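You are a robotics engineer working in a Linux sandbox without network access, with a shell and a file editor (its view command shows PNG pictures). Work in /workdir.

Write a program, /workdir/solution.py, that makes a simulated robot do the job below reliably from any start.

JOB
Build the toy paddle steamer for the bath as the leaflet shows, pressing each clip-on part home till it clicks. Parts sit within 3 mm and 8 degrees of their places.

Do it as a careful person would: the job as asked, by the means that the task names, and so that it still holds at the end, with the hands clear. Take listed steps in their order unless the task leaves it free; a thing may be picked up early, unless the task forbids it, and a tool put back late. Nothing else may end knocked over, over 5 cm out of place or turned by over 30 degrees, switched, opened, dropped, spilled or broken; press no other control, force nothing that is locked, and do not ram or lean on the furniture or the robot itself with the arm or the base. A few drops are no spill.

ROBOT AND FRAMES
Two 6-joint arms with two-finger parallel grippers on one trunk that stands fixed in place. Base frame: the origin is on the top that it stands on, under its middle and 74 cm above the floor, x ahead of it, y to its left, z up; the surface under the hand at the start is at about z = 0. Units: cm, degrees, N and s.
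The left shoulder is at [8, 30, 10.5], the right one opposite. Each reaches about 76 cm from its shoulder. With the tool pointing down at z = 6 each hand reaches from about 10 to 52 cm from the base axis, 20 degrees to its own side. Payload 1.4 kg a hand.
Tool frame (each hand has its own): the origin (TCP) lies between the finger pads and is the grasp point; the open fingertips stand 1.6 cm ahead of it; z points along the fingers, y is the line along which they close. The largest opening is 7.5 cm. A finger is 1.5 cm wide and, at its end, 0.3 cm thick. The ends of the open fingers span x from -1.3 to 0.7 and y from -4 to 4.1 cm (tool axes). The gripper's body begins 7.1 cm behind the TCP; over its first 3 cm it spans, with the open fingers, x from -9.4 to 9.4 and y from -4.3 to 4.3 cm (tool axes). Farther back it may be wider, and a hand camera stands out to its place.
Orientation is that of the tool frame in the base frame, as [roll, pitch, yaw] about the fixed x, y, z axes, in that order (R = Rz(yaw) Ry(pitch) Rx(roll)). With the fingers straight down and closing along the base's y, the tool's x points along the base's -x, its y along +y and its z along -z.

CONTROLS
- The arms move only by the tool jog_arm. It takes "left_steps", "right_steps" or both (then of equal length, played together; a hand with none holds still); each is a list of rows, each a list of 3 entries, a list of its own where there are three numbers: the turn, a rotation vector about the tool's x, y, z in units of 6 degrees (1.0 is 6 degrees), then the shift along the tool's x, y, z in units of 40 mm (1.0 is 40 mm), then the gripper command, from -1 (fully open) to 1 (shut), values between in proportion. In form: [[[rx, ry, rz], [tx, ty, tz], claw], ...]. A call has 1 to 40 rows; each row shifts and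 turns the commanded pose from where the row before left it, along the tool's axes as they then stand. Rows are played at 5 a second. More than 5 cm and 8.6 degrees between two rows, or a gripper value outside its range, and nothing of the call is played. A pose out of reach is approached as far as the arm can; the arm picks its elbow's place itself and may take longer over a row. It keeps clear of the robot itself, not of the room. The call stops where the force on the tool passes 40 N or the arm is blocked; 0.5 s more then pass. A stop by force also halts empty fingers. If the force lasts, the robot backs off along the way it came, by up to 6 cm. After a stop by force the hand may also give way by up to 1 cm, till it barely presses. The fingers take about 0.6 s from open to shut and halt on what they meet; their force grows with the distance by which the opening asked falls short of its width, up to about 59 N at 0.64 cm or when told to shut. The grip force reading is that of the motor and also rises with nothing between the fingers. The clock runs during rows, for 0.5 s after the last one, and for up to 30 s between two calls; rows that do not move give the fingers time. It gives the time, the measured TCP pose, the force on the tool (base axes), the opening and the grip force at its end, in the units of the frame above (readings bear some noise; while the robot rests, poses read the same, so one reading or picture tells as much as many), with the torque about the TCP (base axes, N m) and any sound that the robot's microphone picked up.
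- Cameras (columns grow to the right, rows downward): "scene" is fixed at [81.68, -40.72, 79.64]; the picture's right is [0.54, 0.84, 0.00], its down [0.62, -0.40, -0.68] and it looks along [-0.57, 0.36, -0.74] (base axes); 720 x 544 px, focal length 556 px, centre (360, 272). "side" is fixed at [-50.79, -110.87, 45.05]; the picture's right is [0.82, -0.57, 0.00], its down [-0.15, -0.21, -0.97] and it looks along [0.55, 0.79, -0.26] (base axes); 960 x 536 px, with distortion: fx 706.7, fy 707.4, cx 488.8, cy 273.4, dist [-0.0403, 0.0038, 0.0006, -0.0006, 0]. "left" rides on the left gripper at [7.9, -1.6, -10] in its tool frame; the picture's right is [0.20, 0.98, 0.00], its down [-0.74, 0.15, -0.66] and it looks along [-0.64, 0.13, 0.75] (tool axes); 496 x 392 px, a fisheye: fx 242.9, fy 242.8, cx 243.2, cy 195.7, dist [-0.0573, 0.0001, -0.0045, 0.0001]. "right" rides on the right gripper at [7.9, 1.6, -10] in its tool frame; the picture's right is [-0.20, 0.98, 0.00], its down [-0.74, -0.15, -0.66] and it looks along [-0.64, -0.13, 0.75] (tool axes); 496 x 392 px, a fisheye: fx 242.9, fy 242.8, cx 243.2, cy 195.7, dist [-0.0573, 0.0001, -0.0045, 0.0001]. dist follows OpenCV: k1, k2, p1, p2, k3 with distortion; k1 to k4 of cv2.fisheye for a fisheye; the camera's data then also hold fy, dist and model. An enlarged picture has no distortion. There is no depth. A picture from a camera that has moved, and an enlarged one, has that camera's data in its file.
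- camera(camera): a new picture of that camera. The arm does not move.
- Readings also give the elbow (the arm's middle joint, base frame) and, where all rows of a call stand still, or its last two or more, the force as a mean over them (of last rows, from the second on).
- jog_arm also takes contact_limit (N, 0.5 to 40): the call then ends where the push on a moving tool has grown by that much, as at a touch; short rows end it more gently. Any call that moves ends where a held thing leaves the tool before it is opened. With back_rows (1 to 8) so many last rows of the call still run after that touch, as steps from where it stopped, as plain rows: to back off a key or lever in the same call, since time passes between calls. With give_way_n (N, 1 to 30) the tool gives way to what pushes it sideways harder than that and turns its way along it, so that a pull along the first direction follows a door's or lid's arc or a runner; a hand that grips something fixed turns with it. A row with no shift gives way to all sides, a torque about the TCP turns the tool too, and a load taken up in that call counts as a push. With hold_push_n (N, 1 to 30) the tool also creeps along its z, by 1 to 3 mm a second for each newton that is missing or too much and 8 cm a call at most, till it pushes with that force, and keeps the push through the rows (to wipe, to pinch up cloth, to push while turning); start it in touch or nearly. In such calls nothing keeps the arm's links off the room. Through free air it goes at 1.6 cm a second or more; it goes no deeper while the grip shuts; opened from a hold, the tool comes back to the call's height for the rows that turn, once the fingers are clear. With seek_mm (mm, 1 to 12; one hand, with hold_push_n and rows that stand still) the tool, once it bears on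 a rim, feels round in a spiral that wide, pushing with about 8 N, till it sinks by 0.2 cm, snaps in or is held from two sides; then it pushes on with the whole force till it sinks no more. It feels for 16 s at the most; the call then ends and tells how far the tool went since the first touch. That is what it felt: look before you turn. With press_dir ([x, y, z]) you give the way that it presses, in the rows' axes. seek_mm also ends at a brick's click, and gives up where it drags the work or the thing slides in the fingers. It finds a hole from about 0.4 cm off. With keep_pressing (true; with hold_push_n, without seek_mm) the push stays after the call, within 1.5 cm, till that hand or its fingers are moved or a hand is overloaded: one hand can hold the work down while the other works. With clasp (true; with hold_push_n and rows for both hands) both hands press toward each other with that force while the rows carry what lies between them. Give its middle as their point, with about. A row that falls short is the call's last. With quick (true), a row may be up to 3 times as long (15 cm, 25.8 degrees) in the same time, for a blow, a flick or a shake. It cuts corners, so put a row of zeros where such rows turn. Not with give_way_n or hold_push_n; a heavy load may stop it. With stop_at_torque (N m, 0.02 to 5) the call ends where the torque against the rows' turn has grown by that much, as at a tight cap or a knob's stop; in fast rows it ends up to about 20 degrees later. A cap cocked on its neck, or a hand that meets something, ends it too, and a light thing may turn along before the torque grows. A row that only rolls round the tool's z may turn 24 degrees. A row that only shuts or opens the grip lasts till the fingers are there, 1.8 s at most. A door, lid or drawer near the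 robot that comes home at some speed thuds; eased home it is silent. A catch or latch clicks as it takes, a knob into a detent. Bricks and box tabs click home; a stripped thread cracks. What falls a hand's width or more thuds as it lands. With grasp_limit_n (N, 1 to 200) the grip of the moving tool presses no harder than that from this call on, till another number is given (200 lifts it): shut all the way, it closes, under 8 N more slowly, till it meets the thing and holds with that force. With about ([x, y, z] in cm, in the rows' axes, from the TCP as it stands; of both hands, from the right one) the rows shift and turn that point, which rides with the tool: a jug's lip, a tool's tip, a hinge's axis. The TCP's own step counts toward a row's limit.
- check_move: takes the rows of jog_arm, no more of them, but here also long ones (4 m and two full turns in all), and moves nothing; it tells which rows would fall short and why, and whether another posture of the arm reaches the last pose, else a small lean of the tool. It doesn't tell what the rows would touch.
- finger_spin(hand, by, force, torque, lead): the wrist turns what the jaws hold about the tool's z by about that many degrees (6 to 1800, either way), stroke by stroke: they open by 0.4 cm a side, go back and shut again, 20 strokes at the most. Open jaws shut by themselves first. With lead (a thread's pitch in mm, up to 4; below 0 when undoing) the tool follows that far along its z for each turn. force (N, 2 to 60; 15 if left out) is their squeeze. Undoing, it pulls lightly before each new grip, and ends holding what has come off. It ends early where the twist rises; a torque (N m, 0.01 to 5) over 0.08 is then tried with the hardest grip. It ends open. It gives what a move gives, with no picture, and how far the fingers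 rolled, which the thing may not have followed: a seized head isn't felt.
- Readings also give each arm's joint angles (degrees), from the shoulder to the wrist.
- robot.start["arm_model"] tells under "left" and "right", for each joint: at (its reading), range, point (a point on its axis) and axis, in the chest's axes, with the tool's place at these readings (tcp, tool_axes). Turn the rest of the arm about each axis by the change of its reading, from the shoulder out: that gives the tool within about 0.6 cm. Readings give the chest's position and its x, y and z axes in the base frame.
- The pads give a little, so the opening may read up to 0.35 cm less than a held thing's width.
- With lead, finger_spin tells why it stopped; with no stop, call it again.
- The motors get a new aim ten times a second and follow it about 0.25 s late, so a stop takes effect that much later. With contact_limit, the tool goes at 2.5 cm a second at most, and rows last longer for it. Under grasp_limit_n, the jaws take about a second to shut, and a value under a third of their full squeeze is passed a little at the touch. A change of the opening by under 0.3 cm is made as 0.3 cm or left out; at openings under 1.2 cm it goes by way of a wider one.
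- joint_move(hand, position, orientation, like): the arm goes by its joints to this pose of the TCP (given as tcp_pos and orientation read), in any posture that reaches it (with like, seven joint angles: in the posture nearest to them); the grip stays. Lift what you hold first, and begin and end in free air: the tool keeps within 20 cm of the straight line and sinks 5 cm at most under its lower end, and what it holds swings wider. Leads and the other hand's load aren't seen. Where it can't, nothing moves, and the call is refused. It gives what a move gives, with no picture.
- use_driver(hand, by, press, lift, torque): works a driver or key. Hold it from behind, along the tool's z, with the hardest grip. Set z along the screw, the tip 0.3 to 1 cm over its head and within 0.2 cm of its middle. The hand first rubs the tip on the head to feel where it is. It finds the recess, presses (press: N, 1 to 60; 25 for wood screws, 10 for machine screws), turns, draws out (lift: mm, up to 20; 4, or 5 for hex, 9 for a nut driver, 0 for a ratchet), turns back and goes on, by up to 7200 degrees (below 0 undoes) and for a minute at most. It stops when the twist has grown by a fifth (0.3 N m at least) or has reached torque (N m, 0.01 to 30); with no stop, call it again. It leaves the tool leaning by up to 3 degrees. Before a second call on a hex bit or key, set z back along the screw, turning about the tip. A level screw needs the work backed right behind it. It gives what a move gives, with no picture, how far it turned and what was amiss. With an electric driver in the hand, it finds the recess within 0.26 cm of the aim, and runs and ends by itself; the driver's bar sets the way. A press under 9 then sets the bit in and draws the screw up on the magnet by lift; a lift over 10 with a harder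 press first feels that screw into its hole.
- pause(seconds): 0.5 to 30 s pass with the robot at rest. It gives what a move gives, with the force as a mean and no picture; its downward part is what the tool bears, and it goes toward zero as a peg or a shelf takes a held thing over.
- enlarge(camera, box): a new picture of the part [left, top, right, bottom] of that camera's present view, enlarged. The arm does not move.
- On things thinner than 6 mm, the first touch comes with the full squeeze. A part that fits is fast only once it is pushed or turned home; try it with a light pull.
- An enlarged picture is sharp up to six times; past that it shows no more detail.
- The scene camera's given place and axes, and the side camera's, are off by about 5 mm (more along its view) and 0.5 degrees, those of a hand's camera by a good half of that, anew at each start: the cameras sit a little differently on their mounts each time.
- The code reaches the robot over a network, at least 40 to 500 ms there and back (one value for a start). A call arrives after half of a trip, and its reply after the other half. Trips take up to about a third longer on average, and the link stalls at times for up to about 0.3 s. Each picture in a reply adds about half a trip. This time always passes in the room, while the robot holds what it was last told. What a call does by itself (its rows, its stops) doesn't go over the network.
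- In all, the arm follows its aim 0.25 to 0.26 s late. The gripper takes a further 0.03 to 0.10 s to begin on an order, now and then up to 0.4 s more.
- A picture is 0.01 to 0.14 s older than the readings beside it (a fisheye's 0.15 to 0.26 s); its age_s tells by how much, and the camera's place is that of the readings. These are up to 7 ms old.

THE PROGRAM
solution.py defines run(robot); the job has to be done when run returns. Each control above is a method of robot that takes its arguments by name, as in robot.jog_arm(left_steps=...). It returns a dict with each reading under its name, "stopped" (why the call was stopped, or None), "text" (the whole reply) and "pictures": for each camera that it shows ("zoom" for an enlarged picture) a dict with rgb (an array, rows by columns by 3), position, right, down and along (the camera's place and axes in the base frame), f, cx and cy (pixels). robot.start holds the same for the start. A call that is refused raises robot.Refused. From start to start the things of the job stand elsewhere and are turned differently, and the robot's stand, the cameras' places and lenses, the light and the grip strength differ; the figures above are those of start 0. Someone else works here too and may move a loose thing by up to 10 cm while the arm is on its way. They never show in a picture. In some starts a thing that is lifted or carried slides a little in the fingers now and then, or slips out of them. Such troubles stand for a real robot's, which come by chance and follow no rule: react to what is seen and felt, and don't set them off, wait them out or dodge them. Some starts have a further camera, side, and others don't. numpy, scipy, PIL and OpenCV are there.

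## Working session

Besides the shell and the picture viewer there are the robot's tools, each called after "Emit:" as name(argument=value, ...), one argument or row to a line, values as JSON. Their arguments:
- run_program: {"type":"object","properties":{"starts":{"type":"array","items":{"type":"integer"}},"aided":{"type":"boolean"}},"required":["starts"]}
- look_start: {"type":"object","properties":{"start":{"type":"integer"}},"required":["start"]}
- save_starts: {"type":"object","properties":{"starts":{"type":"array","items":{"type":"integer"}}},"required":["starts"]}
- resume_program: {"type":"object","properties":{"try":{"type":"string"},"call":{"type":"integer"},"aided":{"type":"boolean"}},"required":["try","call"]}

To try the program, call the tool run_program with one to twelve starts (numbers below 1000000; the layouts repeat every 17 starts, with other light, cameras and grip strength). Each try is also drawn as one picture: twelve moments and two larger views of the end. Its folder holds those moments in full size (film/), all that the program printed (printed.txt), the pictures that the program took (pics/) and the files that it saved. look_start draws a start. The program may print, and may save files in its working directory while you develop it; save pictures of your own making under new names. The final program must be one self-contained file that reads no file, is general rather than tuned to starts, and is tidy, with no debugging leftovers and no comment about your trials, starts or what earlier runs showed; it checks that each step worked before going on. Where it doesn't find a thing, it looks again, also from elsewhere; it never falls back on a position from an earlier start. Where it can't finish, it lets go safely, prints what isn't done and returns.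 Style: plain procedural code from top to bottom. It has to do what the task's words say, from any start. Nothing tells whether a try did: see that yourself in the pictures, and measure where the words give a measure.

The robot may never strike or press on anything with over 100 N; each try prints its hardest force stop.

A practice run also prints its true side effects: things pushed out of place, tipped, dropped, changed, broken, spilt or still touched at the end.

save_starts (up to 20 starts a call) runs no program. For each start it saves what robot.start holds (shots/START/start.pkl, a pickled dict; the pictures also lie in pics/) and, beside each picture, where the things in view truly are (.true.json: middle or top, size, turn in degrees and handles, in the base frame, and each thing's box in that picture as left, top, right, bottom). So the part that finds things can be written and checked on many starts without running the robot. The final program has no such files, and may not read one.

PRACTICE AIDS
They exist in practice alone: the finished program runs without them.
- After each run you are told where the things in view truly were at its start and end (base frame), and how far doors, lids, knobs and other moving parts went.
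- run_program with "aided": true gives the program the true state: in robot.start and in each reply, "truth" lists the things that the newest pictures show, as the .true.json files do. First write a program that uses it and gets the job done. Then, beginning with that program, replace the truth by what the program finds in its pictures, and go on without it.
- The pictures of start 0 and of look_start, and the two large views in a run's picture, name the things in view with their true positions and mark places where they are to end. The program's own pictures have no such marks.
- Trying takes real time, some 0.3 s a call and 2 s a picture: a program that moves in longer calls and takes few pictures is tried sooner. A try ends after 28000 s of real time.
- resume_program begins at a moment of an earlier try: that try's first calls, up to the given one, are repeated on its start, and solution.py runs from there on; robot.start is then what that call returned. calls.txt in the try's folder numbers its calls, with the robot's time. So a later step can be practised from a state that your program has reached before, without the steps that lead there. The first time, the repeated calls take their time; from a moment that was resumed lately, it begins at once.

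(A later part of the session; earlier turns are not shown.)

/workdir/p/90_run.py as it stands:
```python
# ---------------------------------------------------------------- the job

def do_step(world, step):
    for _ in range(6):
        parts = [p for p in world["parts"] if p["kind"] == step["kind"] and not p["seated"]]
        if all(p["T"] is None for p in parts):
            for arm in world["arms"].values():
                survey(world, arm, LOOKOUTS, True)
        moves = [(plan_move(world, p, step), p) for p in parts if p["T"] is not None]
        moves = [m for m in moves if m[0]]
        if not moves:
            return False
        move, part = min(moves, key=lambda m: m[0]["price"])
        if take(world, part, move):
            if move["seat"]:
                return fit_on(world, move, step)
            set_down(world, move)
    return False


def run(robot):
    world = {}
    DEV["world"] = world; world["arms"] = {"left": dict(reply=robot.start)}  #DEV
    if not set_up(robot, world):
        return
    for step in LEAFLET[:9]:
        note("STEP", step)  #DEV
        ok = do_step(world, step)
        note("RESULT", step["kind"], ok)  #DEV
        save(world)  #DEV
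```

```bash
cd /workdir && cat p/20_shapes.py p/35_search.py
```

```text
# ---------------------------------------------------------------- the shapes, each with its foot at z = 0

STERN = [(-12.8, 0), (-12.51, 2.19), (-11.3, 3.71), (-9.53, 4.3)]
BOW = [(13.09, 0), (11.5, 1.89), (9.0, 3.49), (6.11, 4.3)]


def both_sides(outline):
    return outline + [(x, -y) for x, y in outline if y]


def socket(x, a, b):
    ends, sides = box(a, a + 0.22, -b - 0.22, b + 0.22, 0.4, 1.12, "blue"), box(-a, a, b, b + 0.22, 0.4, 1.12, "blue")
    return [put(s, shift(x, 0, 0)) for s in twice(ends, sides)]


def hull_shape():
    top, aft, fore, beam, inner, slot, half = 3.96, STERN[-1][0], BOW[-1][0], 4.31, 3.9, -0.5, 0.36
    solids = [prism(both_sides(end), 0, top, "blue") for end in (STERN, BOW)]
    solids += [box(aft, fore, -inner, inner, 0, 0.4, "blue")]
    solids += mirrored(box(slot - half, slot + half, inner, beam, 0, 2.75, "blue"), *[
        slab([(end, 0), (slot + s * half, 0), (slot + s * half, top - 0.35), (slot + s * 0.55, top), (end, top)],
             inner, beam, "blue") for end, s in ((aft, -1), (fore, 1))])
    solids += [pin(x, 0, 0.29, top, top + 1.59, "blue") for x in (-10.9, 9.5)]
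    return solids + socket(-6.9, 1.755, 1.555) + socket(3.5, 1.45, 1.45)


def deck_shape():
    top = 0.4
    solids = [prism(both_sides(STERN + BOW), 0, top, "tan")]
    for x in (-4.4, 3.4):
        solids += mirrored(box(x - 0.79, x + 0.79, 4.2, 6.59, 0.04, top, "tan"),
                           pin(x, 5.5, 0.245, top, top + 0.69, "tan", 0.06))
    block = [(0.4 + i * (4.18 - u), j * (1.965 - v)) for i in (1, -1) for j in (1, -1)
             for u, v in ((0, 0.3), (0.03, 0.17), (0.1, 0.08), (0.18, 0.03), (0.3, 0))]
    solids += [prism(block, top, 1.56, "tan"),
               put(lathe([(1.17, top), (1.17, 0.9), (1.0, 0.9), (1.0, top)], "tan"), shift(6.98, 0, 0))]
    return solids + [put(spot(r, "none"), shift(x, 0, top)) for x, r in ((-10.9, 0.34), (-6.9, 0.43), (9.5, 0.34))]


def motor_shape():
    return [box(-1.6, 1.6, -1.4, 1.4, 0, 3.2, "green", 0.13), pin(0, 0, 0.25, 3.2, 5.4, "steel", 0.12)]


def ballast_shape():
    return [box(-1.29, 1.29, -1.29, 1.29, 0, 2.385, "steel")]


def shaft_shape():
    """The paddle shaft lies along y, with its axis at z = 0."""
    r, half, axle, inside, outside = 0.85, 3.74, 0.3, 4.8, 6.19
    tube = lathe([(axle, -inside), (axle, -half), (r - 0.08, -half), (r, 0.08 - half), (r, half - 0.08),
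                  (r - 0.08, half), (axle, half), (axle, inside)], "white")
    disc = lathe([(0, inside), (0.4, inside), (0.4, 5.29), (1.9, 5.29), (1.9, 5.7), (0.4, 5.7), (0.4, outside),
                  (0, outside)], "red", 24)
    blades = [put(box(-2.59, 2.59, inside, outside, -0.1, 0.1, "red"), pose(ry(a))) for a in range(0, 180, 30)]
    return [put(tube, pose(rx(-90)))] + mirrored(put(disc, pose(rx(-90))), *blades)


def mast_shape():
    return [lathe([(0, 1.5), (0.3, 1.5), (0.3, 0), (0.745, 0), (0.745, 1.99), (0.595, 2.45), (0.595, 5.5), (0.345, 5.5),
                   (0.345, 9.11), (0.265, 9.19), (0, 9.19)], "white")]


def lantern_shape():
    return [lathe([(0, 1.4), (0.32, 1.4), (0.32, 0), (0.685, 0), (0.685, 2.08), (0.785, 2.08), (0.785, 3.2),
                   (0.89, 3.2), (0.18, 3.9), (0, 3.9)], ["black"] * 4 + ["cream"] * 2 + ["black"] * 3)]


def barrel_shape():
    half = [(0, 0), (0.76, 0), (0.83, 0.31), (0.85, 0.6), (0.85, 0.79)]
    return [lathe(half + [(r, 2.585 - z) for r, z in half[::-1]],
                  ["brown"] * 3 + ["black", "brown", "black"] + ["brown"] * 3)]


def knob_shape():
    neck, top, corner = 1.38, 2.8, 0.42
    blade = [(i * (1.4 - corner + corner * np.cos(a)), z + j * corner * (np.sin(a) - 1))
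             for i in (1, -1) for z, j in ((neck, -1), (top, 1)) for a in np.radians(np.arange(0, 91, 18))]
    return [lathe([(0, 1.2), (0.36, 1.2), (0.36, 0), (0.6, 0), (0.6, neck), (0, neck)], "yellow"),
            slab(blade, -0.275, 0.275, "yellow")]


def cabin_shape():
    a, b, top = 4.65, 2.45, 2.98
    return ([box(-a, a, -b, b, 0, top, "white"), box(2.26, 3.94, -1.23, 1.23, top, top + 0.7, "white"),
             put(oblong(2 * a - 0.8, 2 * b - 0.8, "none"), pose(rx(180)))]
            + [pin(x, 0, 0.6, top, 4.0, "white", 0.1) for x in (-3.3, -0.3)]
            + twice(*[put(spot(0.43, "glass"), pose(rx(90), (1.7 * k, -b - 0.03, 1.99))) for k in range(-2, 3)]))


def guard_shape():
    arch = [(2.78, 0), (3.0, 0.17), (2.26, 1.16), (1.21, 1.81), (0, 2.04)]
    eye = lathe([(0.29, 0), (0.75, 0), (0.75, 0.78), (0.29, 0.78), (0.29, 0)], "yellow")
    return [slab(arch + [(-x, z) for x, z in arch[:-1]], -1.15, 1.15, "yellow"),
            put(oblong(5.3, 1.9, "none"), pose(rx(180))),
            lathe([(0.9, 1.6), (0.9, 2.08), (0, 2.08)], "yellow"), pin(0, 0, 0.44, 2.08, 2.98, "yellow")
            ] + twice(put(eye, shift(3.9, 0, 0)), box(2.5, 3.4, -0.45, 0.45, 0, 0.57, "yellow"))


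def wheelhouse_shape():
    a, b, top = 1.29, 1.69, 2.38
    return ([box(-a, a, -b, b, 0, top, "teal"), pin(0, 0, 0.395, top, 2.99, "teal"),
             put(oblong(1.8, 2.6, "none"), pose(rx(180)))]
            + twice(put(oblong(1.6, 0.81, "glass"), pose(rx(90), (0, -b - 0.01, 1.59))),
                    put(oblong(2.4, 0.81, "glass"), pose(rz(90) @ rx(90), (a + 0.01, 0, 1.59)))))


def funnel_shape():
    return [lathe([(0.7, 0), (1.0, 0), (1.0, 3.6), (1.045, 3.6), (1.045, 4.6), (0.635, 4.6), (0.635, 3.6),
                   (0.635, 0.07), (0.7, 0)], ["red"] * 2 + ["black"] * 4 + ["red"] * 2)]


def ring_shape():
    return [lathe([(0.675, 0), (1.117, 0), (1.297, 0.196), (1.297, 0.589), (1.117, 0.785), (0.675, 0.785),
                   (0.52, 0.63), (0.52, 0.155), (0.675, 0)], "orange")]


def roof_shape():
    return [lathe([(0, 0.7), (0.45, 0.7), (0.45, 0), (1.79, 0), (1.79, 0.79), (1.07, 1.18), (0.45, 1.43), (0, 1.5)],
                  "red", 32)]


def basket_shape():
    return [lathe([(0.41, 0), (1.045, 0), (1.045, 0.49), (1.14, 0.49), (1.14, 1.495), (0.84, 1.495), (0.84, 0.49),
                   (0.41, 0.49), (0.41, 0)], "black")]


def flag_shape():
    r = 0.695
    return [lathe([(0, 1.2), (0.4, 1.2), (0.4, 0.08), (0.46, 0), (r, 0), (r, 1.12), (r, 1.18), (r, 1.9), (0.565, 2.0),
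                   (0, 2.0)], ["purple"] * 5 + ["none"] + ["purple"] * 3),
            slab([(-0.6, 0.5), (-0.6, 1.9), (-2.99, 1.18)], -0.04, 0.04, "purple")]


MAST_PEG = (33, -10, 0)


def board_shape():
    """The board with its cradle, rails and pegs, in the boat's frame."""
    solids = [box(-39.44, 38.45, -20.97, 8.93, -0.9, 0, "wood"), put(oblong(76.42, 28.43, "mat"), shift(-0.5, -6.02, 0))]
    solids += mirrored(*[box(x - 0.78, x + 0.78, 4.39, 5.2, 0, 1.36, "wood") for x in (-8.0, 4.7)])
    solids += [box(x - 0.4, x + 0.4, -1.19, 1.19, 0, 1.36, "wood") for x in (-13.28, 13.58)]
    solids += [box(x - 0.28, x + 0.28, -5.6, 7.55, 0, 0.38, "wood") for x in (-22.8, -19.2)]
    solids += [box(x - 0.4, x + 0.4, -16.35, -11.4, 0, 0.8, "wood") for x in (-8.3, 6.7)]
    pegs = ((-29, -17, 0.4, 0.48), (-35, -17, 0.4, 0.48), (-22, -16, 0.3, 0.48), (-27, -9.5, 0.3, 0.78),
            (-35, -9.5, 0.25, 0.78), (-35, -2, 0.2, 0.78), (25, -3, 0.5, 0.78), (19.5, -3, 0.5, 0.78),
            (*MAST_PEG[:2], 0.25, 0.78))
    return solids + [pin(x, y, r, 0, high, "wood") for x, y, r, high in pegs]


# A finger in the tool's frame, with its pad at y = 0: z, then its back and front in x and its inside and outside in y.
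FINGER = np.array([(1.33, -0.7, 0.61, 0, 0.24), (-1.6, -3.03, 0.76, 0.05, 0.655), (-5.9, -6.9, 1.0, 0.32, 2.3),
                   (-6.6, -9.4, 1.0, 0.37, 2.3)])


def finger_shape():
    rings = [[(x, y, z) for x in (back, front) for y in (inner, outer)] for z, back, front, inner, outer in FINGER]
    return [convex(a + b, "hand") for a, b in zip(rings, rings[1:])]


# ---------------------------------------------------------------- finding parts in pictures

# hue, its tolerance and the least saturation of each coloured material
HUES = dict(blue=(218, 16, 0.35), green=(132, 24, 0.25), red=(359, 11, 0.4), tan=(39, 11, 0.27), cream=(50, 14, 0.22),
            brown=(20, 10, 0.33), yellow=(48, 9, 0.5), teal=(180, 17, 0.35), orange=(25, 9, 0.55),
            purple=(275, 24, 0.2), wood=(30, 10, 0.27))


def rise(x, middle, width):
    return 0.5 + 0.5 * np.tanh((x - middle) / width)


def likeness(image, colour):
    """How much each pixel looks like the material, 0 to 1."""
    rgb = np.clip(image @ np.linalg.inv(OPPONENT).T, 0, 255).reshape(-1, image.shape[-2], 3)
    hue, saturation, value = np.moveaxis(cv2.cvtColor(rgb, cv2.COLOR_RGB2HSV).reshape(image.shape), -1, 0)
    saturation = saturation * value / (value + 8)
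    if colour in HUES:
        middle, width, least = HUES[colour]
        return rise(-np.abs((hue - middle + 180) % 360 - 180), -width, 0.4 * width) * rise(saturation, least, 0.07)
    if colour in ("black", "glass", "none", "hand"):
        return rise(-value, -75, 25) * rise(-saturation * value, -30, 12)
    return rise(-saturation, -0.3, 0.07) * rise(value, 110 if colour == "white" else 35, 40 if colour == "white" else 15)


def looking(direction):
    """Camera axes with z along the direction."""
    return turn_between([0, 0, 1], unit(direction))


def aimed(view, point, scale, half):
    """The view turned toward a point, at scale pixels per cm there and half pixels to each side."""
    to = point - view["T"][:3, 3]
    T = pose(view["T"][:3, :3] @ looking(to @ view["T"][:3, :3]), view["T"][:3, 3])
    new = dict(T=T, f=scale * norm(to), c=np.array([half, half], float), size=np.array([2 * half + 1] * 2))
    over = int(np.clip(np.ceil(view["f"] / new["f"]), 1, 4))
    fine = (np.arange((2 * half + 1) * over) + 0.5) / over - 0.5
    uv = pixels(view, rays(new, np.stack(np.meshgrid(fine, fine), -1)) @ (view["T"][:3, :3].T @ T[:3, :3]).T)
    new["image"] = cv2.resize(sample(view["image"], uv), tuple(new["size"]), interpolation=cv2.INTER_AREA)
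    return new


def body_points(view, bodies, others, count):
    """A grid of pixels on the bodies, with the colour that each should show."""
    corners = np.vstack([project(view, apply(T, shape["V"])) for shape, T in bodies])
    low, high = np.maximum(corners.min(0), 0), np.minimum(corners.max(0), view["size"] - 1)
    if (high <= low).any():
        return np.zeros((0, 2)), np.zeros(0, int)
    step = np.sqrt(np.prod(high - low) / count)
    uv = np.stack(np.meshgrid(*[np.arange(a + 0.43 * step, b, step) for a, b in zip(low, high)]), -1).reshape(-1, 2)
    depth, colour, _ = cast(view, bodies, uv)
    keep = (colour >= 0) & (depth <= cast(view, others, uv)[0])
    return uv[keep], colour[keep]


def beyond(points, distance):
    """Pixels just outside the outline, with the colour just inside it."""
    outline = points["behind"].any(1) & points["border"]
    side = points["behind"][outline, 1].astype(int)
    uv = points["uv"][outline] + distance * (2 * side[:, None] - 1) * points["across"][outline]
    return uv, points["colour"][outline][np.arange(len(side)), 1 - side]


TEMPLATE_RADIUS = 18
TEMPLATES = {}


def templates(kind):
    """The part's edges and colours as seen from all round: (axes, pixels, edge angles, colours, weights) each."""
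    if kind not in TEMPLATES:
        shape, TEMPLATES[kind] = SHAPES[kind], []
        k = np.arange(160) + 0.5
        z, a = 1 - k / 80, k * 2.39996
        directions = np.c_[np.sqrt(1 - z * z) * np.cos(a), np.sqrt(1 - z * z) * np.sin(a), z]
        if kind in ROUND:
            directions = np.array([ry(a)[:, 2] for a in range(5, 180, 10)])
        elif kind == "shaft":
            directions = np.array([rx(a)[:, 2] for a in range(-85, 5, 10)])
        for direction in directions:
            axes, far = looking(direction), 40.0
            view = dict(T=pose(axes, shape["middle"] - far * direction), f=4 * TEMPLATE_RADIUS * far / shape["radius"],
                        c=np.array([200.0, 200.0]), size=np.array([401, 401]))
            edges = edge_points(view, [(shape, HERE)], (), 120)
            groups = [(edges["uv"], np.angle(edges["across"] @ [1, 1j]), np.where(edges["border"], 1, 0.4), 48, 0.6)]
            for (uv, colour), count, weight in ((body_points(view, [(shape, HERE)], (), 120), 24, 0.3),
                                                (beyond(edges, 10), 16, -0.15)):
                groups.append((uv, colour, np.ones(len(uv)), count, weight))
            chosen = []
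            for uv, what, worth, count, weight in groups:
                pick = np.linspace(0, len(uv) - 1, count).astype(int)
                chosen.append(((uv[pick] - 200) / 4 @ [1, 1j], what[pick], weight * worth[pick] / worth[pick].sum()))
            at, what, weight = zip(*chosen)
            TEMPLATES[kind].append((axes, np.concatenate(at), what[0], np.concatenate(what[1:]), np.concatenate(weight)))
    return TEMPLATES[kind]


def guesses(view, kind, point, radius, allowed, number):
    """The poses within radius of the point that match the picture best, coarsely."""
    shape = SHAPES[kind]
    scale = TEMPLATE_RADIUS / shape["radius"]
    reach = int(np.ceil(radius * scale / 2)) * 2
    half = reach + TEMPLATE_RADIUS + 6
    small = aimed(view, point, scale, half)
    gx, gy = edge_field(small["image"])
    maps = [cv2.GaussianBlur(cv2.dilate(np.maximum(gx * np.cos(a) + gy * np.sin(a), 0), np.ones((2, 2))), (0, 0), 0.8)
            for a in np.arange(12) * np.pi / 6]
    colours = np.unique(shape["C"])
    maps = np.array(maps + [likeness(small["image"], COLOURS[c]) for c in colours], np.float32)
    side = 2 * half + 1
    grid = np.stack(np.meshgrid(*[np.arange(-reach, reach + 1, 2)] * 2), -1).reshape(-1, 2)
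    grid = grid[norm(grid) <= reach + 1]
    offsets, found = (grid[:, 1] + half) * side + grid[:, 0] + half, []
    spins = np.arange(0, 360, 12)
    turns = np.array([small["T"][:3, :3] @ rz(a) for a in spins])
    for axes, at, angles, colour, weight in templates(kind):
        R = turns @ axes.T
        use = np.flatnonzero(allowed(R))
        if len(use):
            a = np.radians(spins[use])[:, None]
            xy = at * np.exp(1j * a)
            channel = np.c_[np.round((angles + a) * 12 / np.pi).astype(int) % 12,
                            np.tile(12 + np.searchsorted(colours, colour), (len(use), 1))]
            index = (channel * side + np.round(xy.imag).astype(int)) * side + np.round(xy.real).astype(int)
            score = weight.astype(np.float32) @ maps.ravel()[index[:, :, None] + offsets]
            found += zip(score.max(1), R[use], grid[score.argmax(1)])
    chosen = []
    for score, R, uv in sorted(found, key=lambda f: -f[0])[:40 * number]:
        middle = apply(small["T"], rays(small, uv + half) * norm(point - small["T"][:3, 3]))
        T = pose(R, middle - R @ shape["middle"])
        if len(chosen) < number and not any(alike(kind, T, other, 0.3 * shape["radius"], 22) for other in chosen):
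            chosen.append(T)
    return chosen


def symmetries(kind):
    """The turns about a part's middle that leave its look as it is; round parts may also spin freely."""
    half_turns = [rz(0), rz(180)]
    if kind == "ballast":
        return [rz(a) @ rx(b) for a in range(0, 360, 90) for b in (0, 180)]
    if kind == "shaft":
        return [R @ ry(a) for R in half_turns for a in range(0, 360, 30)]
    if kind in ("ring", "barrel"):
        return [rx(0), rx(180)]
    return half_turns if kind in ("motor", "knob", "guard", "wheelhouse") else half_turns[:1]


SYMMETRIES = {kind: np.array(symmetries(kind), float) for kind in SHAPES}


def nearest_twin(kind, T, other):
    """Of the poses that look like T, the one that is turned most like the other."""
    options = T[:3, :3] @ SYMMETRIES[kind]
    if kind in ROUND:
        R = options[np.argmax(options[:, :, 2] @ other[:3, 2])]
        R = turn_between(other[:3, 2], R[:, 2]) @ other[:3, :3]
    else:
        R = options[np.argmax((options * other[:3, :3]).sum((1, 2)))]
    return pose(R, apply(T, SHAPES[kind]["middle"]) - R @ SHAPES[kind]["middle"])


def alike(kind, A, B, move, turn):
    middle = SHAPES[kind]["middle"]
    return (norm(apply(A, middle) - apply(B, middle)) < move
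            and angle(nearest_twin(kind, A, B)[:3, :3] @ B[:3, :3].T) < turn)


def colour_match(view, shape, T, others):
    """The share of the part's pixels that have its colour, less a little for that colour just outside it."""
    def share(uv, colour):
        inside = in_picture(view, uv, 0)
        if inside.sum() < 4:
            return 0.0
        seen, colour = sample(view["image"], uv[inside][None]), colour[inside]
        return sum(likeness(seen[:, colour == c], COLOURS[c]).sum() for c in np.unique(colour)) / len(colour)

    distance = 0.2 * view["f"] / norm(apply(T, shape["middle"]) - view["T"][:3, 3])
    outside = beyond(edge_points(view, [(shape, T)], others, 60), distance)
    return share(*body_points(view, [(shape, T)], others, 150)), share(*outside)


def search(view, kind, point, radius, allowed, others=(), depth=1.0, number=8):
    """The best fit of a part within radius of the point, whose distance from the camera is known to within depth."""
    shape, found = SHAPES[kind], []
    sight = looking(point - view["T"][:3, 3])
    prior = spread(25, 1)
    prior[3:, 3:] = sight @ np.diag(np.array([1.0, 1.0, depth]) ** -2.0) @ sight.T
    for T in guesses(view, kind, point, radius, allowed, number):
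        result = fit([view], [(shape, HERE)], T, prior, 0.25 * shape["radius"], others, count=100, rounds=2)
        found.append((result["support"], result["T"], T))
    best = []
    for _, T, mean in sorted(found, key=lambda f: -f[0])[:(number + 1) // 2]:
        result = fit([view], [(shape, HERE)], T, prior, 0.12 * shape["radius"], others, mean=mean, count=200)
        inside, outside = colour_match(view, shape, result["T"], others)
        plain = kind in ("ballast", "cabin", "mast")
        result["colour"] = inside
        result["score"] = result["support"] * (0.4 + 0.6 * inside) * (1 if plain else 1 - 0.4 * outside)
        best.append(result)
    return max(best, key=lambda r: r["score"], default=dict(score=0.0, support=0.0, points=0, T=None))
```

View /workdir/v/leaf.jpg

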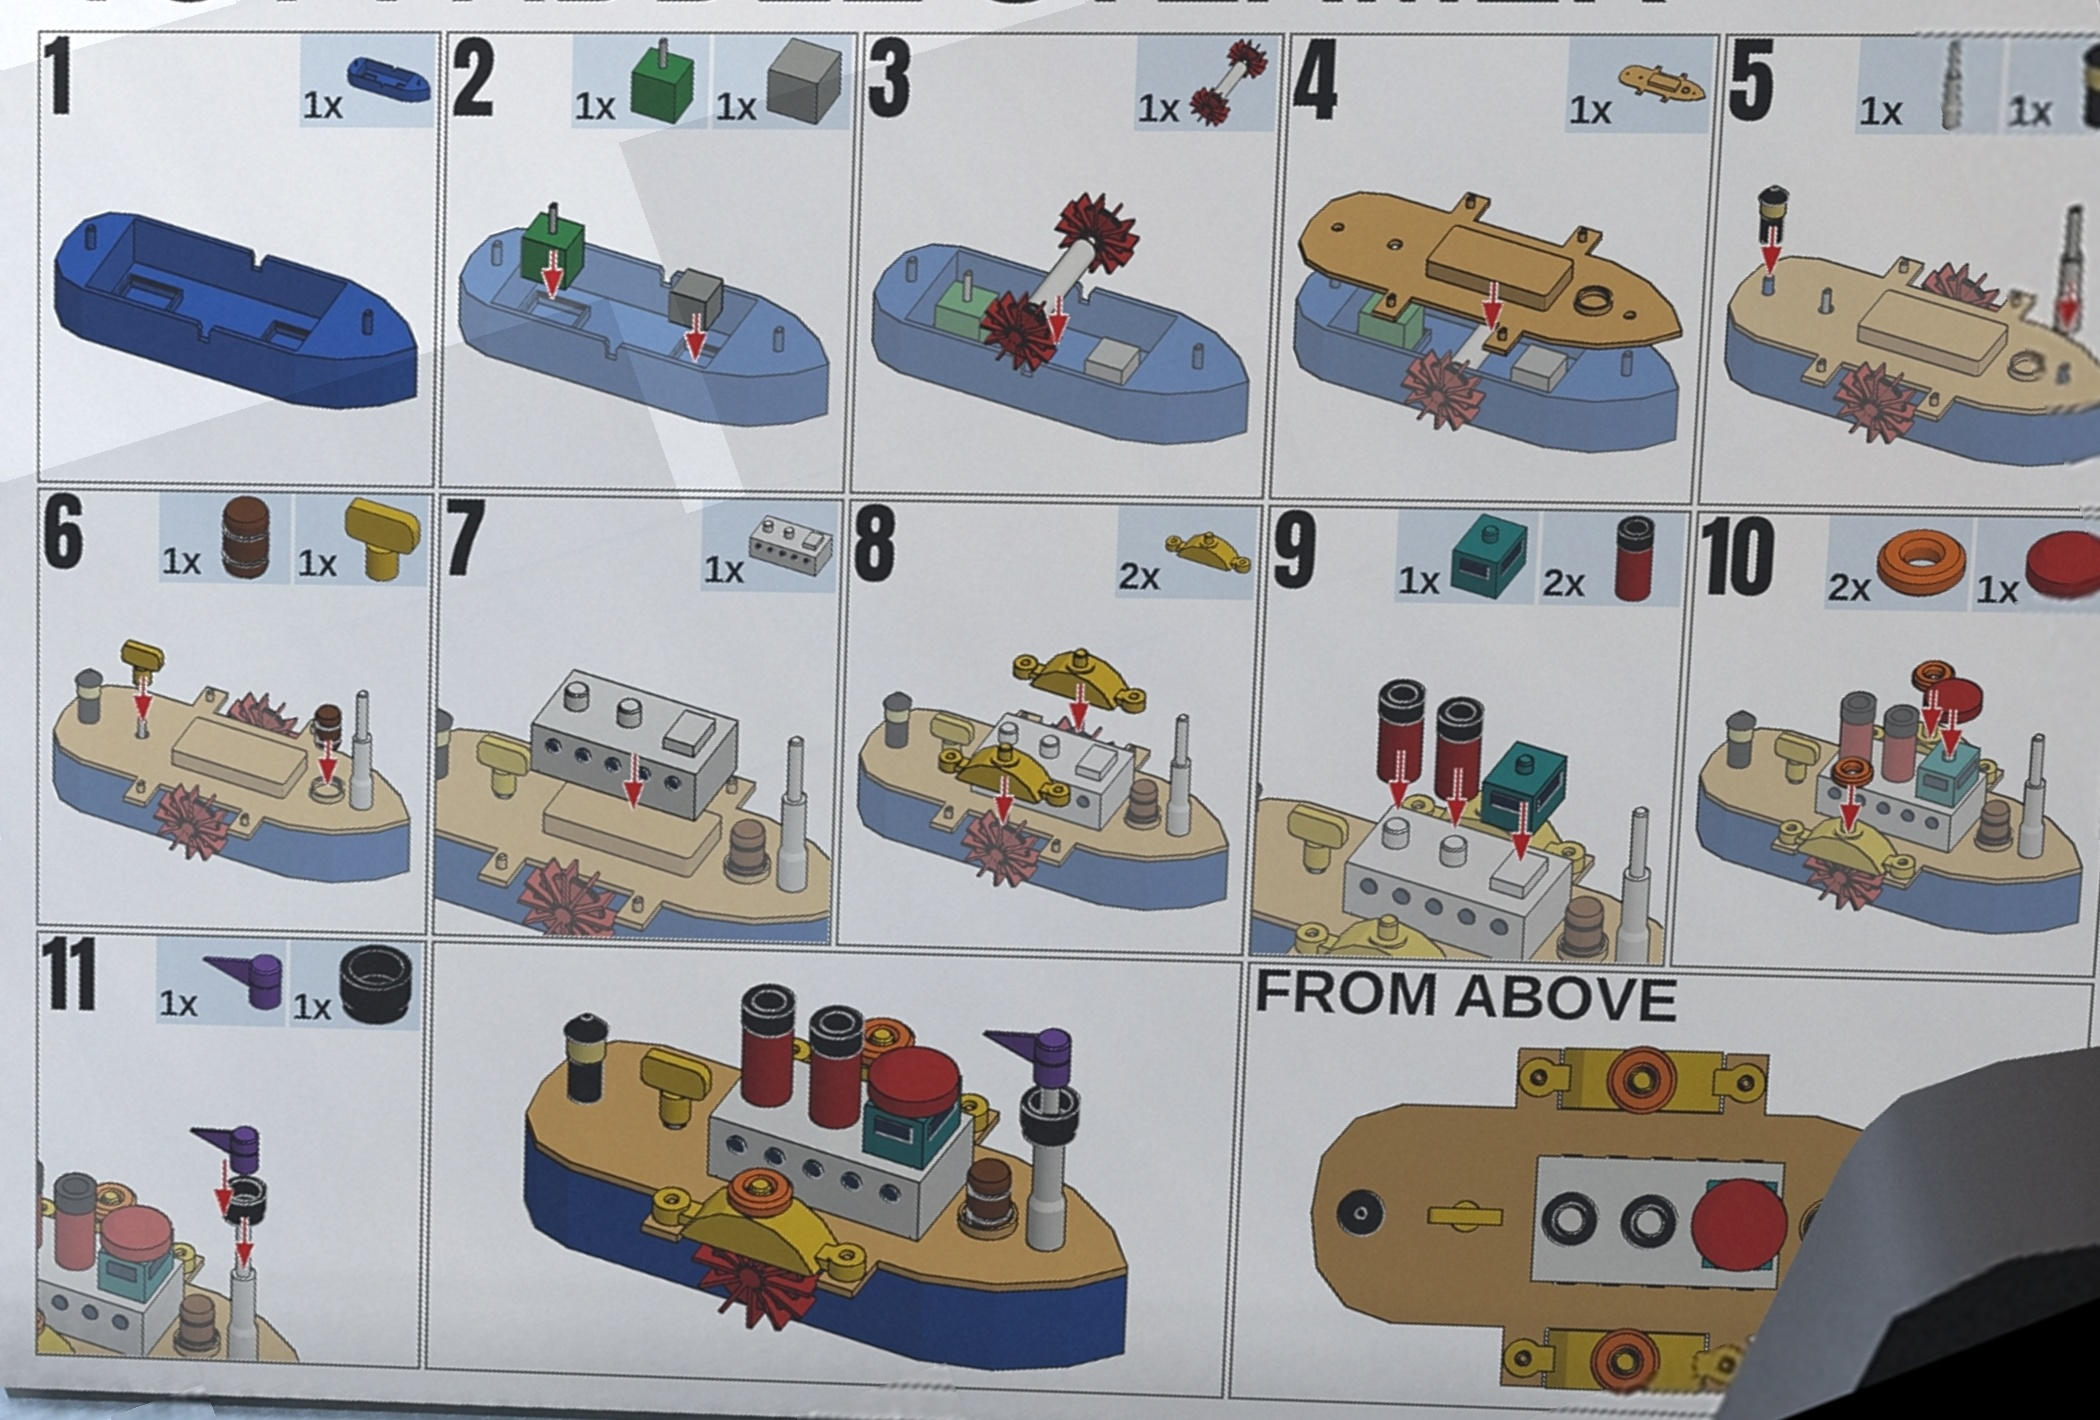

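```bash
cd /workdir && ls runs | tail -40 | tr '\n' ' ' && cat build.py rep.py dev.py cmp.py pics.py && d=$(ls -d runs/016_* | head -1) && grep -v "pic \|locate\|rested\|travel\|identify\|candidate" $d/log.txt | cut -c1-230 | sed -n 1,70p
```

```text
010_start4 011_start4 012_start1 012_start4 013_start4 014_start4 014_start9 015_start0 015_start4 015_start9 016_start4 016_start9 017_start4 018_start0 018_start1 018_start2 018_start3 018_start4 018_start5 018_start6 018_start7 018_start8 019_start0 019_start2 019_start3 020_start1 020_start4 020_start5 020_start6 020_start7 020_start8 020_start9 021_start10 021_start11 021_start12 021_start13 021_start14 021_start15 021_start16 022_start10 import sys,glob,re
# build.py dev [main file] | final
dev=sys.argv[1]=='dev';out=''
files=[f for f in sorted(glob.glob('/workdir/p/[0-8]*.py')) if dev or 'dev' not in f]+[sys.argv[2] if len(sys.argv)>2 else '/workdir/p/90_run.py']
for f in files:
    s=open(f).read().rstrip('\n')+'\n\n\n'
    if not dev: s=''.join(l for l in s.splitlines(True) if '#DEV' not in l)
    out+=s
if dev: out+='''_run = run


def run(robot):
    import traceback
    try:
        _run(Spy(robot))
    except Exception:
        note(traceback.format_exc());print("CRASH", traceback.format_exc().splitlines()[-1])
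'''
out=out.rstrip('\n')+'\n';compile(out,'solution.py','exec');open('/workdir/solution.py','w').write(out);print(len(out.splitlines()),'lines')
exec(open('/workdir/lint.py').read())
import re
def setfn(text,file='/workdir/p/20_shapes.py'):
    s=open(file).read()
    for t in re.split(r'\n\n\n(?=def )',text.strip('\n')):
        fn=re.match(r'def (\w+)\(',t).group(1);m=re.search(r'^def '+fn+r'\(',s,re.M)
        if m is None: s=s.rstrip('\n')+'\n\n\n'+t+'\n\n\n';continue
        a=m.start();b=s.find('\n\n\n',a);b=len(s.rstrip('\n')) if b<0 else b
        s=s[:a]+t+s[b:]
    open(file,'w').write(s.rstrip('\n')+'\n\n\n')
def sub(file,a,b,n=1):
    file='/workdir/'+file;s=open(file).read();assert s.count(a)>=1,('missing',a);assert n==0 or s.count(a)==n,(s.count(a),a);open(file,'w').write(s.replace(a,b))
# dev loader: from dev import *
import sys,glob,pickle,json,time,re,os
sys.path.insert(0,'/workdir/src')
for _f in sorted(glob.glob('/workdir/p/[0-9]*.py')): exec(compile(open(_f).read(),_f,'exec'))
from util import load,mosaic,crop,sheet,ortho,proj,back
def note(*a):
    if DEV.get('verbose'): print(*a)
DEV['show']=False
def draw(view,bodies,others=(),rgb=None,k=1,count=1500):
    im=np.clip(view['image']@np.linalg.inv(OPPONENT).T,0,255).astype(np.uint8) if rgb is None else rgb.copy()
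    im=cv2.resize(im,None,fx=k,fy=k,interpolation=cv2.INTER_CUBIC)
    p=edge_points(view,bodies,others,count)
    if len(p['uv']):
        w,s=edge_peaks(view,p,3);g=(s*np.exp(-.5*(w/.8)**2)).sum(1)>.1
        for uv,ok in zip((p['uv']+.5)*k,g): cv2.rectangle(im,(int(uv[0]),int(uv[1])),(int(uv[0])+(k>1),int(uv[1])+(k>1)),(0,255,0) if ok else (255,0,255),-1)
    return im
def label(im,t):
    im=np.ascontiguousarray(im);cv2.putText(im,t,(3,14),0,.45,(0,0,0),3);cv2.putText(im,t,(3,14),0,.45,(255,255,0),1);return im
def logs(ss=(0,1,4,7,10,12)): return {s:pickle.load(open(f'/workdir/runs/007_start{s}/log.pkl','rb')) for s in ss}
# cmp.py run_dir ... : compare world.pkl with truth
from dev import *
NAMES={'ballast weight':'ballast','clockwork motor':'motor','paddle shaft':'shaft','boat deck':'deck','life ring':'ring','cargo barrel':'barrel','lookout basket':'basket','winding knob':'knob','boat cabin':'cabin','paddle guard':'guard','boat funnel':'funnel','wheelhouse':'wheelhouse','wheelhouse roof':'roof'}
def truth(s):
    t={}
    for f in glob.glob(f'/workdir/shots/{s%17}/pics/*.true.json'):
        for th in json.load(open(f))['things']: t[(th['name'],tuple(th['centre']))]=th
    return list(t.values())
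if __name__=='__main__':
  for d in sys.argv[1:]:
    w=pickle.load(open(d+'/world.pkl','rb'));s=int(d.split('start')[1].strip('/'))
    print(d,'boat',w['boat'][:3,3],np.degrees(np.arctan2(w['boat'][1,0],w['boat'][0,0])))
    tr=truth(s)
    for p in w['parts'][1:]:
        if p['T'] is None: print('  ',p['kind'],'MISSING');continue
        c=apply(p['T'],SHAPES[p['kind']]['middle']);ts=[t for t in tr if NAMES.get(t['name'])==p['kind']]
        t=min(ts,key=lambda t:norm(c-t['centre'])) if ts else None
        print('   %-10s'%p['kind'],c,'tilt %3.0f'%np.degrees(np.arccos(p['T'][2,2])),*(('off',c-t['centre'],'tilt',t.get('tilt')) if t else ()))
def W(s):
    return pickle.load(open(sorted(glob.glob(f'/workdir/runs/0[12][901]_start{s}/world.pkl'))[-1],'rb'))
# pics.py RUN n1 n2 ... [-c cols] [-s size]: sheet of debug pictures -> v/s.jpg
import sys,glob,cv2,numpy as np
a=sys.argv[1:];cols=4;size=400
if '-c' in a: i=a.index('-c');cols=int(a[i+1]);del a[i:i+2]
if '-s' in a: i=a.index('-s');size=int(a[i+1]);del a[i:i+2]
ims=[];run=None
for x in a:
    if '_' in x: run=glob.glob('/workdir/runs/*'+x)[-1];continue
    for n in (range(int(x.split('-')[0]),int(x.split('-')[1])+1) if '-' in x else [int(x)]):
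        for f in glob.glob(run+'/d/%03d_*.jpg'%n):
            im=cv2.resize(cv2.imread(f),(size,size),interpolation=cv2.INTER_AREA);t=f.split('/')[-1][:-4]
            cv2.putText(im,t,(3,14),0,.45,(0,0,0),3);cv2.putText(im,t,(3,14),0,.45,(0,255,255),1);ims.append(im)
while len(ims)%cols and len(ims)>cols: ims.append(0*ims[0])
cv2.imwrite('/workdir/v/s.jpg',np.vstack([np.hstack(ims[i:i+cols]) for i in range(0,len(ims),cols)]),[1,88])
   7.2 c   0 mount left 0.75 [ 0.05  0.21 -0.25]
   7.2 c   1 hull 0.72 0.76
  21.2 c   2 errors [ 1.94  0.06 -0.03 -0.57 -0.07  1.97  0.76  0.06  0.14] [-1.09 -0.99  0.02] [-0.12  0.14  0.04] [ 0.02 -0.21  0.27]
  62.7 c  14 mount right 0.65 [-0.05 -0.08 -0.24]
  62.7 c  14 hull 0.78 0.82
  75.8 c  15 errors [ 1.59 -1.47  1.44  1.54 -0.14  0.06 -1.03  0.04  0.12] [ 2.07 -0.54 -0.12] [-0.2   0.15 -0.03] [0.06 0.09 0.26]
  83.4 c  17 STEP {'kind': 'motor', 'onto': 'hull', 'seat': (-6.9, 0, 0.4), 'entry': 0.72}
  83.4 c  17 plan motor take 0.70 (best 0.61) onward 0.99 (seat best 0.95) h 0 g 1120 state 1 2 [42.64 -0.25  1.3 ] 1.00
  93.2 c  18 refit motor support 0.75 n 698 [-0.17  0.09 -0.47] [ 0.03  0.44 -0.12]
  93.2 c  18    off [ 0.18 -0.44  2.17]
  95.6 c  18 refit motor support 0.69 n 742 [ 0.07 -0.16 -0.31] [ 0.01 -0.07  0.05]
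  95.6 c  18    off [-0.33 -0.01 -0.05]
  97.5 c  18 refit motor support 0.71 n 677 [ 0.07  0.5  -0.35] [-0.04  0.05  0.  ]
  97.5 c  18    off [ 0.07 -0.04  0.03]
 100.3 c  18 at grasp [ 0.04 -0.03  0.16] [-0.4  0.6  2.2]
 102.9 c  18 closed gap 2.72 width 2.80 48.30 [ 1.6 -0.9  4.6]
 104.0 c  18 refit motor support 0.69 n 628 [-1.97 -0.8   0.32] [0.   0.05 0.06]
 104.0 c  18 grip off plan [-0.25 -2.27 -0.46] [0.11 0.01 0.07]
 107.8 c  18 refit motor support 0.65 n 504 [-0.92 -0.32  0.27] [-0.01  0.02 -0.15]
 107.8 c  18    same 0.55
 110.1 c  18    align [ 0.08  0.63 -0.31] [-0.07  0.19  0.53] [ 1.5 -0.6  0.9] [-0.13 -0.09  0.24 -0.72  0.41 -0.39]
 112.1 c  18    align [ 0.15  0.4  -0.21] [-0.03 -0.02 -0.38] [ 6.3 -2.9  1.1] [-0.11 -0.44  0.36 -0.8   0.58 -0.53]
 112.1 c  18 tool [-0.01 -0.29 -0.96] q [-38.83  45.16 -33.62  68.36 -14.45  49.43]
 113.2 c  18    cmd 0.87  0 read [-0.    0.01  0.71] seen [-0.06  0.09 -0.14] [-0.01 -0.01  0.65] 0.76 F [ 6.1 -4.9  1.3] lag [-0.16 -0.49  0.09 -0.57  0.7  -0.69] flex [ 0.02 -0.01 -0.12  0.14  0.    0.01] []
 114.4 c  18    cmd 0.67  0 read [0.04 0.02 0.57] seen [-0.15 -0.07 -0.18] [ 0.05 -0.05  0.56] 0.76 F [ 6.2 -4.2  1.2] lag [-0.18 -0.47  0.18 -0.6   0.65 -0.69] flex [ 0.05  0.02 -0.06  0.15  0.04 -0.02] []
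 115.5 c  18    cmd 0.47  0 read [0.03 0.01 0.36] seen [-0.11 -0.11 -0.15] [ 0.04 -0.04  0.34] 0.76 F [ 5.6 -4.2  1.3] lag [-0.17 -0.45  0.13 -0.57  0.65 -0.68] flex [ 0.06  0.04 -0.12  0.2  -0.02  0.  ] []
 116.7 c  18    cmd 0.27  0 read [-0.02 -0.01  0.25] seen [-0.15 -0.16 -0.15] [ 0.03 -0.04  0.25] 0.75 F [ 5.2 -3.   3.5] lag [-0.11 -0.17 -0.16 -0.42  0.67 -0.69] flex [ 0.01 -0.1   0.17 -0.01 -0.04  0.02] []
 117.8 c  18    cmd 0.07  0 read [-0.01  0.02  0.21] seen [-0.28 -0.27 -0.15] [ 0.03 -0.04  0.24] 0.75 F [ 4.6 -3.8  5.2] lag [-0.13 -0.03 -0.04 -0.6   0.61 -0.69] flex [ 0.   -0.    0.05  0.08  0.05  0.01] []
 119.2 c  19    cmd 0.24  4 read [0.03 0.01 0.15] seen [-0.24 -0.4   0.05] [ 0.06 -0.06  0.24] 0.74 F [-3.5  2.9  1.2] lag [-0.11  0.07 -0.05  0.14  0.65 -0.58] flex [ 0.03  0.23 -0.23  0.3   0.    0.13] []
 120.8 c  19    cmd 0.24  8 read [0.01 0.03 0.1 ] seen [-0.13 -0.37  0.08] [ 0.06 -0.06  0.24] 0.74 F [-5.2  4.3  2.4] lag [-0.06  0.28  0.18  0.45  0.63 -0.54] flex [ 0.    0.21 -0.09  0.22  0.08  0.15] []
 122.0 c  19    cmd 0.24  9 read [0.01 0.05 0.1 ] seen [-0.04 -0.36  0.08] [ 0.06 -0.06  0.24] 0.74 F [ 2.6 -2.4  8.8] lag [-0.1   0.33  0.32  0.47  0.73 -0.49] flex [ 0.07  0.15  0.03  0.17 -0.04  0.12] []
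 123.3 c  19    cmd 0.24 13 read [-0.    0.03  0.04] seen [-0.08 -0.38  0.05] [ 0.06 -0.07  0.24] 0.75 F [ 3.1 -2.2 11.9] lag [-0.05  0.52  0.53  0.85  0.8  -0.55] flex [ 0.02  0.3  -0.11  0.27  0.05  0.16] []
 124.7 c  19    cmd 0.24 17 read [-0.04  0.06 -0.05] seen [-0.17 -0.45  0.17] [ 0.06 -0.08  0.23] 0.74 F [-3.5  3.6 12.3] lag [-0.05  0.99  0.2   1.6   0.92 -0.44] flex [0.01 0.29 0.08 0.19 0.07 0.17] []
 125.8 c  19    cmd 0.23 19 read [-0.06  0.07 -0.09] seen [-0.07 -0.37  0.15] [ 0.06 -0.08  0.24] 0.74 F [-3.2  3.5 13.2] lag [-0.04  0.78  0.82  1.34  0.95 -0.39] flex [ 0.02  0.44 -0.08  0.34  0.08  0.12] []
 127.0 c  19    cmd 0.24 20 read [-0.06  0.08 -0.09] seen [-0.17 -0.51  0.18] [ 0.06 -0.09  0.23] 0.75 F [ 2.8 -0.4 17.8] lag [-0.05  1.08  0.43  1.76  1.   -0.37] flex [ 0.04  0.45 -0.11  0.39  0.05  0.14] []
 128.3 c  19    cmd 0.23 24 read [-0.12  0.12 -0.15] seen [-0.07 -0.37  0.24] [ 0.06 -0.09  0.24] 0.74 F [ 0.4  0.1 20.2] lag [-0.03  1.21  0.79  1.88  1.1  -0.3 ] flex [0.01 0.38 0.16 0.3  0.09 0.14] []
 129.6 c  19    cmd 0.24 27 read [-0.21  0.19 -0.28] seen [-0.06 -0.41  0.27] [ 0.06 -0.09  0.23] 0.75 F [ 1.4 -0.6 21. ] lag [-0.03  1.57  0.35  2.45  1.19 -0.33] flex [0.03 0.26 0.65 0.1  0.06 0.21] []
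 130.8 c  19    cmd 0.23 28 read [-0.15  0.13 -0.24] seen [ 0.12 -0.18  0.32] [ 0.05 -0.1   0.24] 0.74 F [-1.8  1.8 21.8] lag [-0.01  1.    1.6   1.71  1.17 -0.17] flex [0.01 0.48 0.2  0.27 0.11 0.1 ] []
 131.9 c  19    cmd 0.24 29 read [-0.25  0.24 -0.33] seen [ 0.2  -0.17  0.39] [ 0.06 -0.09  0.24] 0.74 F [-0.1  0.3 22.8] lag [-0.06  1.22  1.14  1.91  1.25 -0.17] flex [ 0.08  0.25  0.8   0.09 -0.02  0.18] []
 133.1 c  19    cmd 0.24 30 read [-0.26  0.24 -0.34] seen [ 0.11 -0.23  0.42] [ 0.06 -0.09  0.23] 0.74 F [ 0.2  0.1 22.8] lag [-0.03  1.42  0.94  2.21  1.21 -0.12] flex [0.03 0.27 0.78 0.11 0.08 0.15] []
 134.2 c  19    cmd 0.23 30 read [-0.25  0.24 -0.34] seen [ 0.13 -0.24  0.41] [ 0.07 -0.09  0.23] 0.75 F [-0.4 -0.2 22.5] lag [-0.04  1.4   0.99  2.18  1.21 -0.12] flex [0.05 0.29 0.74 0.12 0.06 0.16] []
 135.3 c  19    cmd 0.23 29 read [-0.25  0.24 -0.34] seen [ 0.15 -0.26  0.41] [ 0.07 -0.09  0.23] 0.74 F [-0.2  1.3 21.9] lag [-0.04  1.38  0.98  2.15  1.2  -0.13] flex [0.06 0.28 0.75 0.12 0.03 0.16] []
 136.5 c  19    cmd 0.23 29 read [-0.25  0.24 -0.34] seen [ 0.06 -0.27  0.43] [ 0.07 -0.09  0.23] 0.74 F [ 0.   0.2 21.9] lag [-0.04  1.32  0.98  2.05  1.2  -0.23] flex [0.03 0.39 0.55 0.3  0.08 0.26] []
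 137.6 c  19    cmd 0.23 29 read [-0.25  0.24 -0.34] seen [ 0.14 -0.25  0.43] [ 0.07 -0.09  0.23] 0.74 F [-1.4  1.2 22.1] lag [-0.04  1.32  0.99  2.05  1.2  -0.23] flex [0.05 0.3  0.71 0.17 0.02 0.28] []
 138.8 c  19    cmd 0.23 29 read [-0.25  0.24 -0.34] seen [ 0.19 -0.28  0.42] [ 0.07 -0.09  0.23] 0.74 F [-0.7  1.6 21.5] lag [-0.04  1.33  1.    2.07  1.21 -0.23] flex [ 0.08  0.29  0.72  0.16 -0.03  0.28] []
 139.9 c  19    cmd 0.23 28 read [-0.25  0.24 -0.34] seen [ 0.05 -0.29  0.43] [ 0.07 -0.09  0.23] 0.74 F [-0.2  1.  22. ] lag [-0.04  1.29  0.98  2.    1.19 -0.23] flex [0.03 0.43 0.47 0.36 0.08 0.26] []
 141.1 c  19    cmd 0.23 29 read [-0.24  0.24 -0.34] seen [ 0.14 -0.28  0.4 ] [ 0.07 -0.09  0.23] 0.74 F [ 0.   0.9 22.2] lag [-0.05  1.3   1.04  2.03  1.2  -0.23] flex [0.07 0.36 0.6  0.23 0.01 0.26] []
 142.2 c  19    cmd 0.23 29 read [-0.24  0.24 -0.34] seen [ 0.22 -0.32  0.41] [ 0.07 -0.09  0.23] 0.74 F [ 0.5  0.1 22.2] lag [-0.05  1.32  1.05  2.05  1.21 -0.23] flex [ 0.1   0.34  0.64  0.21 -0.08  0.29] []
 143.3 c  19    cmd 0.23 29 read [-0.24  0.24 -0.34] seen [ 0.23 -0.27  0.41] [ 0.07 -0.09  0.23] 0.74 F [-0.5  1.9 21.8] lag [-0.05  1.32  1.05  2.05  1.21 -0.23] flex [ 0.09  0.28  0.75  0.12 -0.06  0.28] []
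 144.5 c  20    cmd 0.23 29 read [-0.24  0.24 -0.34] seen [ 0.23 -0.27  0.4 ] [ 0.06 -0.09  0.23] 0.73 F [ 0.5  0.6 22. ] lag [-0.05  1.3   1.01  2.05  1.18 -0.13] flex [ 0.09  0.26  0.77  0.08 -0.04  0.17] []
 145.7 c  20    cmd 0.23 29 read [-0.24  0.24 -0.34] seen [ 0.21 -0.26  0.4 ] [ 0.06 -0.09  0.23] 0.75 F [-0.5  0.9 22.1] lag [-0.05  1.31  1.02  2.07  1.19 -0.13] flex [ 0.08  0.26  0.77  0.07 -0.02  0.16] []
 146.8 c  20    cmd 0.23 29 read [-0.24  0.24 -0.34] seen [ 0.23 -0.27  0.39] [ 0.06 -0.08  0.23] 0.74 F [ 0.1  0.2 21.6] lag [-0.05  1.32  1.02  2.08  1.19 -0.13] flex [ 0.09  0.27  0.76  0.08 -0.05  0.15] []
 147.9 c  20    cmd 0.23 28 read [-0.24  0.24 -0.34] seen [ 0.22 -0.26  0.43] [ 0.07 -0.08  0.23] 0.74 F [-0.8  0.5 22.4] lag [-0.05  1.28  1.    2.03  1.17 -0.13] flex [ 0.09  0.27  0.76  0.09 -0.04  0.19] []
 149.1 c  20    cmd 0.23 29 read [-0.24  0.24 -0.34] seen [ 0.23 -0.26  0.41] [ 0.06 -0.08  0.22] 0.74 F [-0.5  0.1 21.4] lag [-0.05  1.34  1.04  2.11  1.2  -0.13] flex [ 0.09  0.26  0.78  0.07 -0.03  0.17] []
 150.2 c  20    cmd 0.22 28 read [-0.2   0.18 -0.25] seen [ 0.22 -0.29  0.44] [ 0.07 -0.08  0.22] 0.74 F [-1.5  1.1 21.6] lag [-0.02  1.26  1.22  1.92  1.19 -0.17] flex [ 0.06  0.31  0.48  0.22 -0.07  0.24] []
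 151.3 c  20    cmd 0.22 28 read [-0.2   0.18 -0.25] seen [ 0.21 -0.25  0.43] [ 0.06 -0.08  0.22] 0.74 F [-0.5  1.5 21.6] lag [-0.02  1.27  1.23  1.94  1.2  -0.17] flex [ 0.05  0.28  0.53  0.17 -0.04  0.23] []
 152.5 c  20    cmd 0.22 28 read [-0.2   0.18 -0.25] seen [ 0.09 -0.28  0.44] [ 0.06 -0.08  0.22] 0.74 F [ 0.1  1.3 22. ] lag [-0.02  1.27  1.23  1.94  1.2  -0.17] flex [0.02 0.42 0.28 0.38 0.04 0.22] []
 153.6 c  20    cmd 0.22 29 read [-0.24  0.24 -0.37] seen [ 0.2  -0.27  0.46] [ 0.06 -0.08  0.22] 0.75 F [ 2.2 -0.8 23.1] lag [-0.05  1.32  0.96  2.12  1.19 -0.13] flex [ 0.08  0.3   0.76  0.08 -0.03  0.22] []
 154.8 c  20    cmd 0.22 30 read [-0.25  0.25 -0.4 ] seen [-0.01 -0.38  0.58] [ 0.06 -0.09  0.22] 0.75 F [ 1.8 -0.2 23.2] lag [-0.09  1.76  0.29  2.81  1.3  -0.02] flex [ 0.08  0.26  0.87  0.01 -0.03  0.22] []
 155.9 c  20    cmd 0.22 30 read [-0.27  0.24 -0.4 ] seen [-0.02 -0.31  0.73] [ 0.05 -0.09  0.21] 0.76 F [ 1.   0.3 22.9] lag [-0.09  1.7   0.44  2.7   1.36  0.06] flex [ 0.08  0.31  0.78  0.1  -0.05  0.3 ] []
 157.1 c  20    cmd 0.21 30 read [-0.27  0.24 -0.4 ] seen [-0.05 -0.29  0.77] [ 0.05 -0.09  0.21] 0.75 F [ 0.2 -0.5 22.7] lag [-0.09  1.67  0.44  2.66  1.35  0.06] flex [ 0.07  0.32  0.76  0.11 -0.02  0.32] []
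 158.2 c  20    cmd 0.21 30 read [-0.27  0.24 -0.4 ] seen [-0.06 -0.3   0.75] [ 0.05 -0.09  0.21] 0.76 F [ 0.4 -0.2 23. ] lag [-0.09  1.66  0.43  2.64  1.34  0.06] flex [ 0.07  0.34  0.72  0.14 -0.02  0.31] []
 159.3 c  20    cmd 0.21 30 read [-0.27  0.24 -0.4 ] seen [-0.05 -0.28  0.75] [ 0.05 -0.09  0.21] 0.75 F [ 1.3  1.4 23. ] lag [-0.09  1.68  0.44  2.67  1.35  0.06] flex [ 0.07  0.32  0.76  0.11 -0.02  0.31] []
 162.5 c  20 refit motor support 0.72 n 395 [ 1.81  0.59 -0.86] [ 0.02 -0.08 -0.14]
 162.5 c  20    same 0.63
 162.5 c  20 SEATED? motor [ 1.76  0.38 -0.14] [ 0.06 -0.07  0.11] sight [ 0.13 -0.7  -0.7 ]
 166.0 c  20 refit motor support 0.77 n 535 [0.43 0.1  0.15] [ 0.33 -0.22  0.14]
 166.0 c  20 RESULT motor True
 166.0 c  20 STEP {'kind': 'ballast', 'onto': 'hull', 'seat': (3.5, 0, 0.4), 'entry': 0.72}
 166.0 c  21 plan ballast take 1.77 (best 0.74) onward 4.57 (seat best 1.40) h 1 g 29 state 27 56 [ 27.1 -41.9   0.9] 1.00
```

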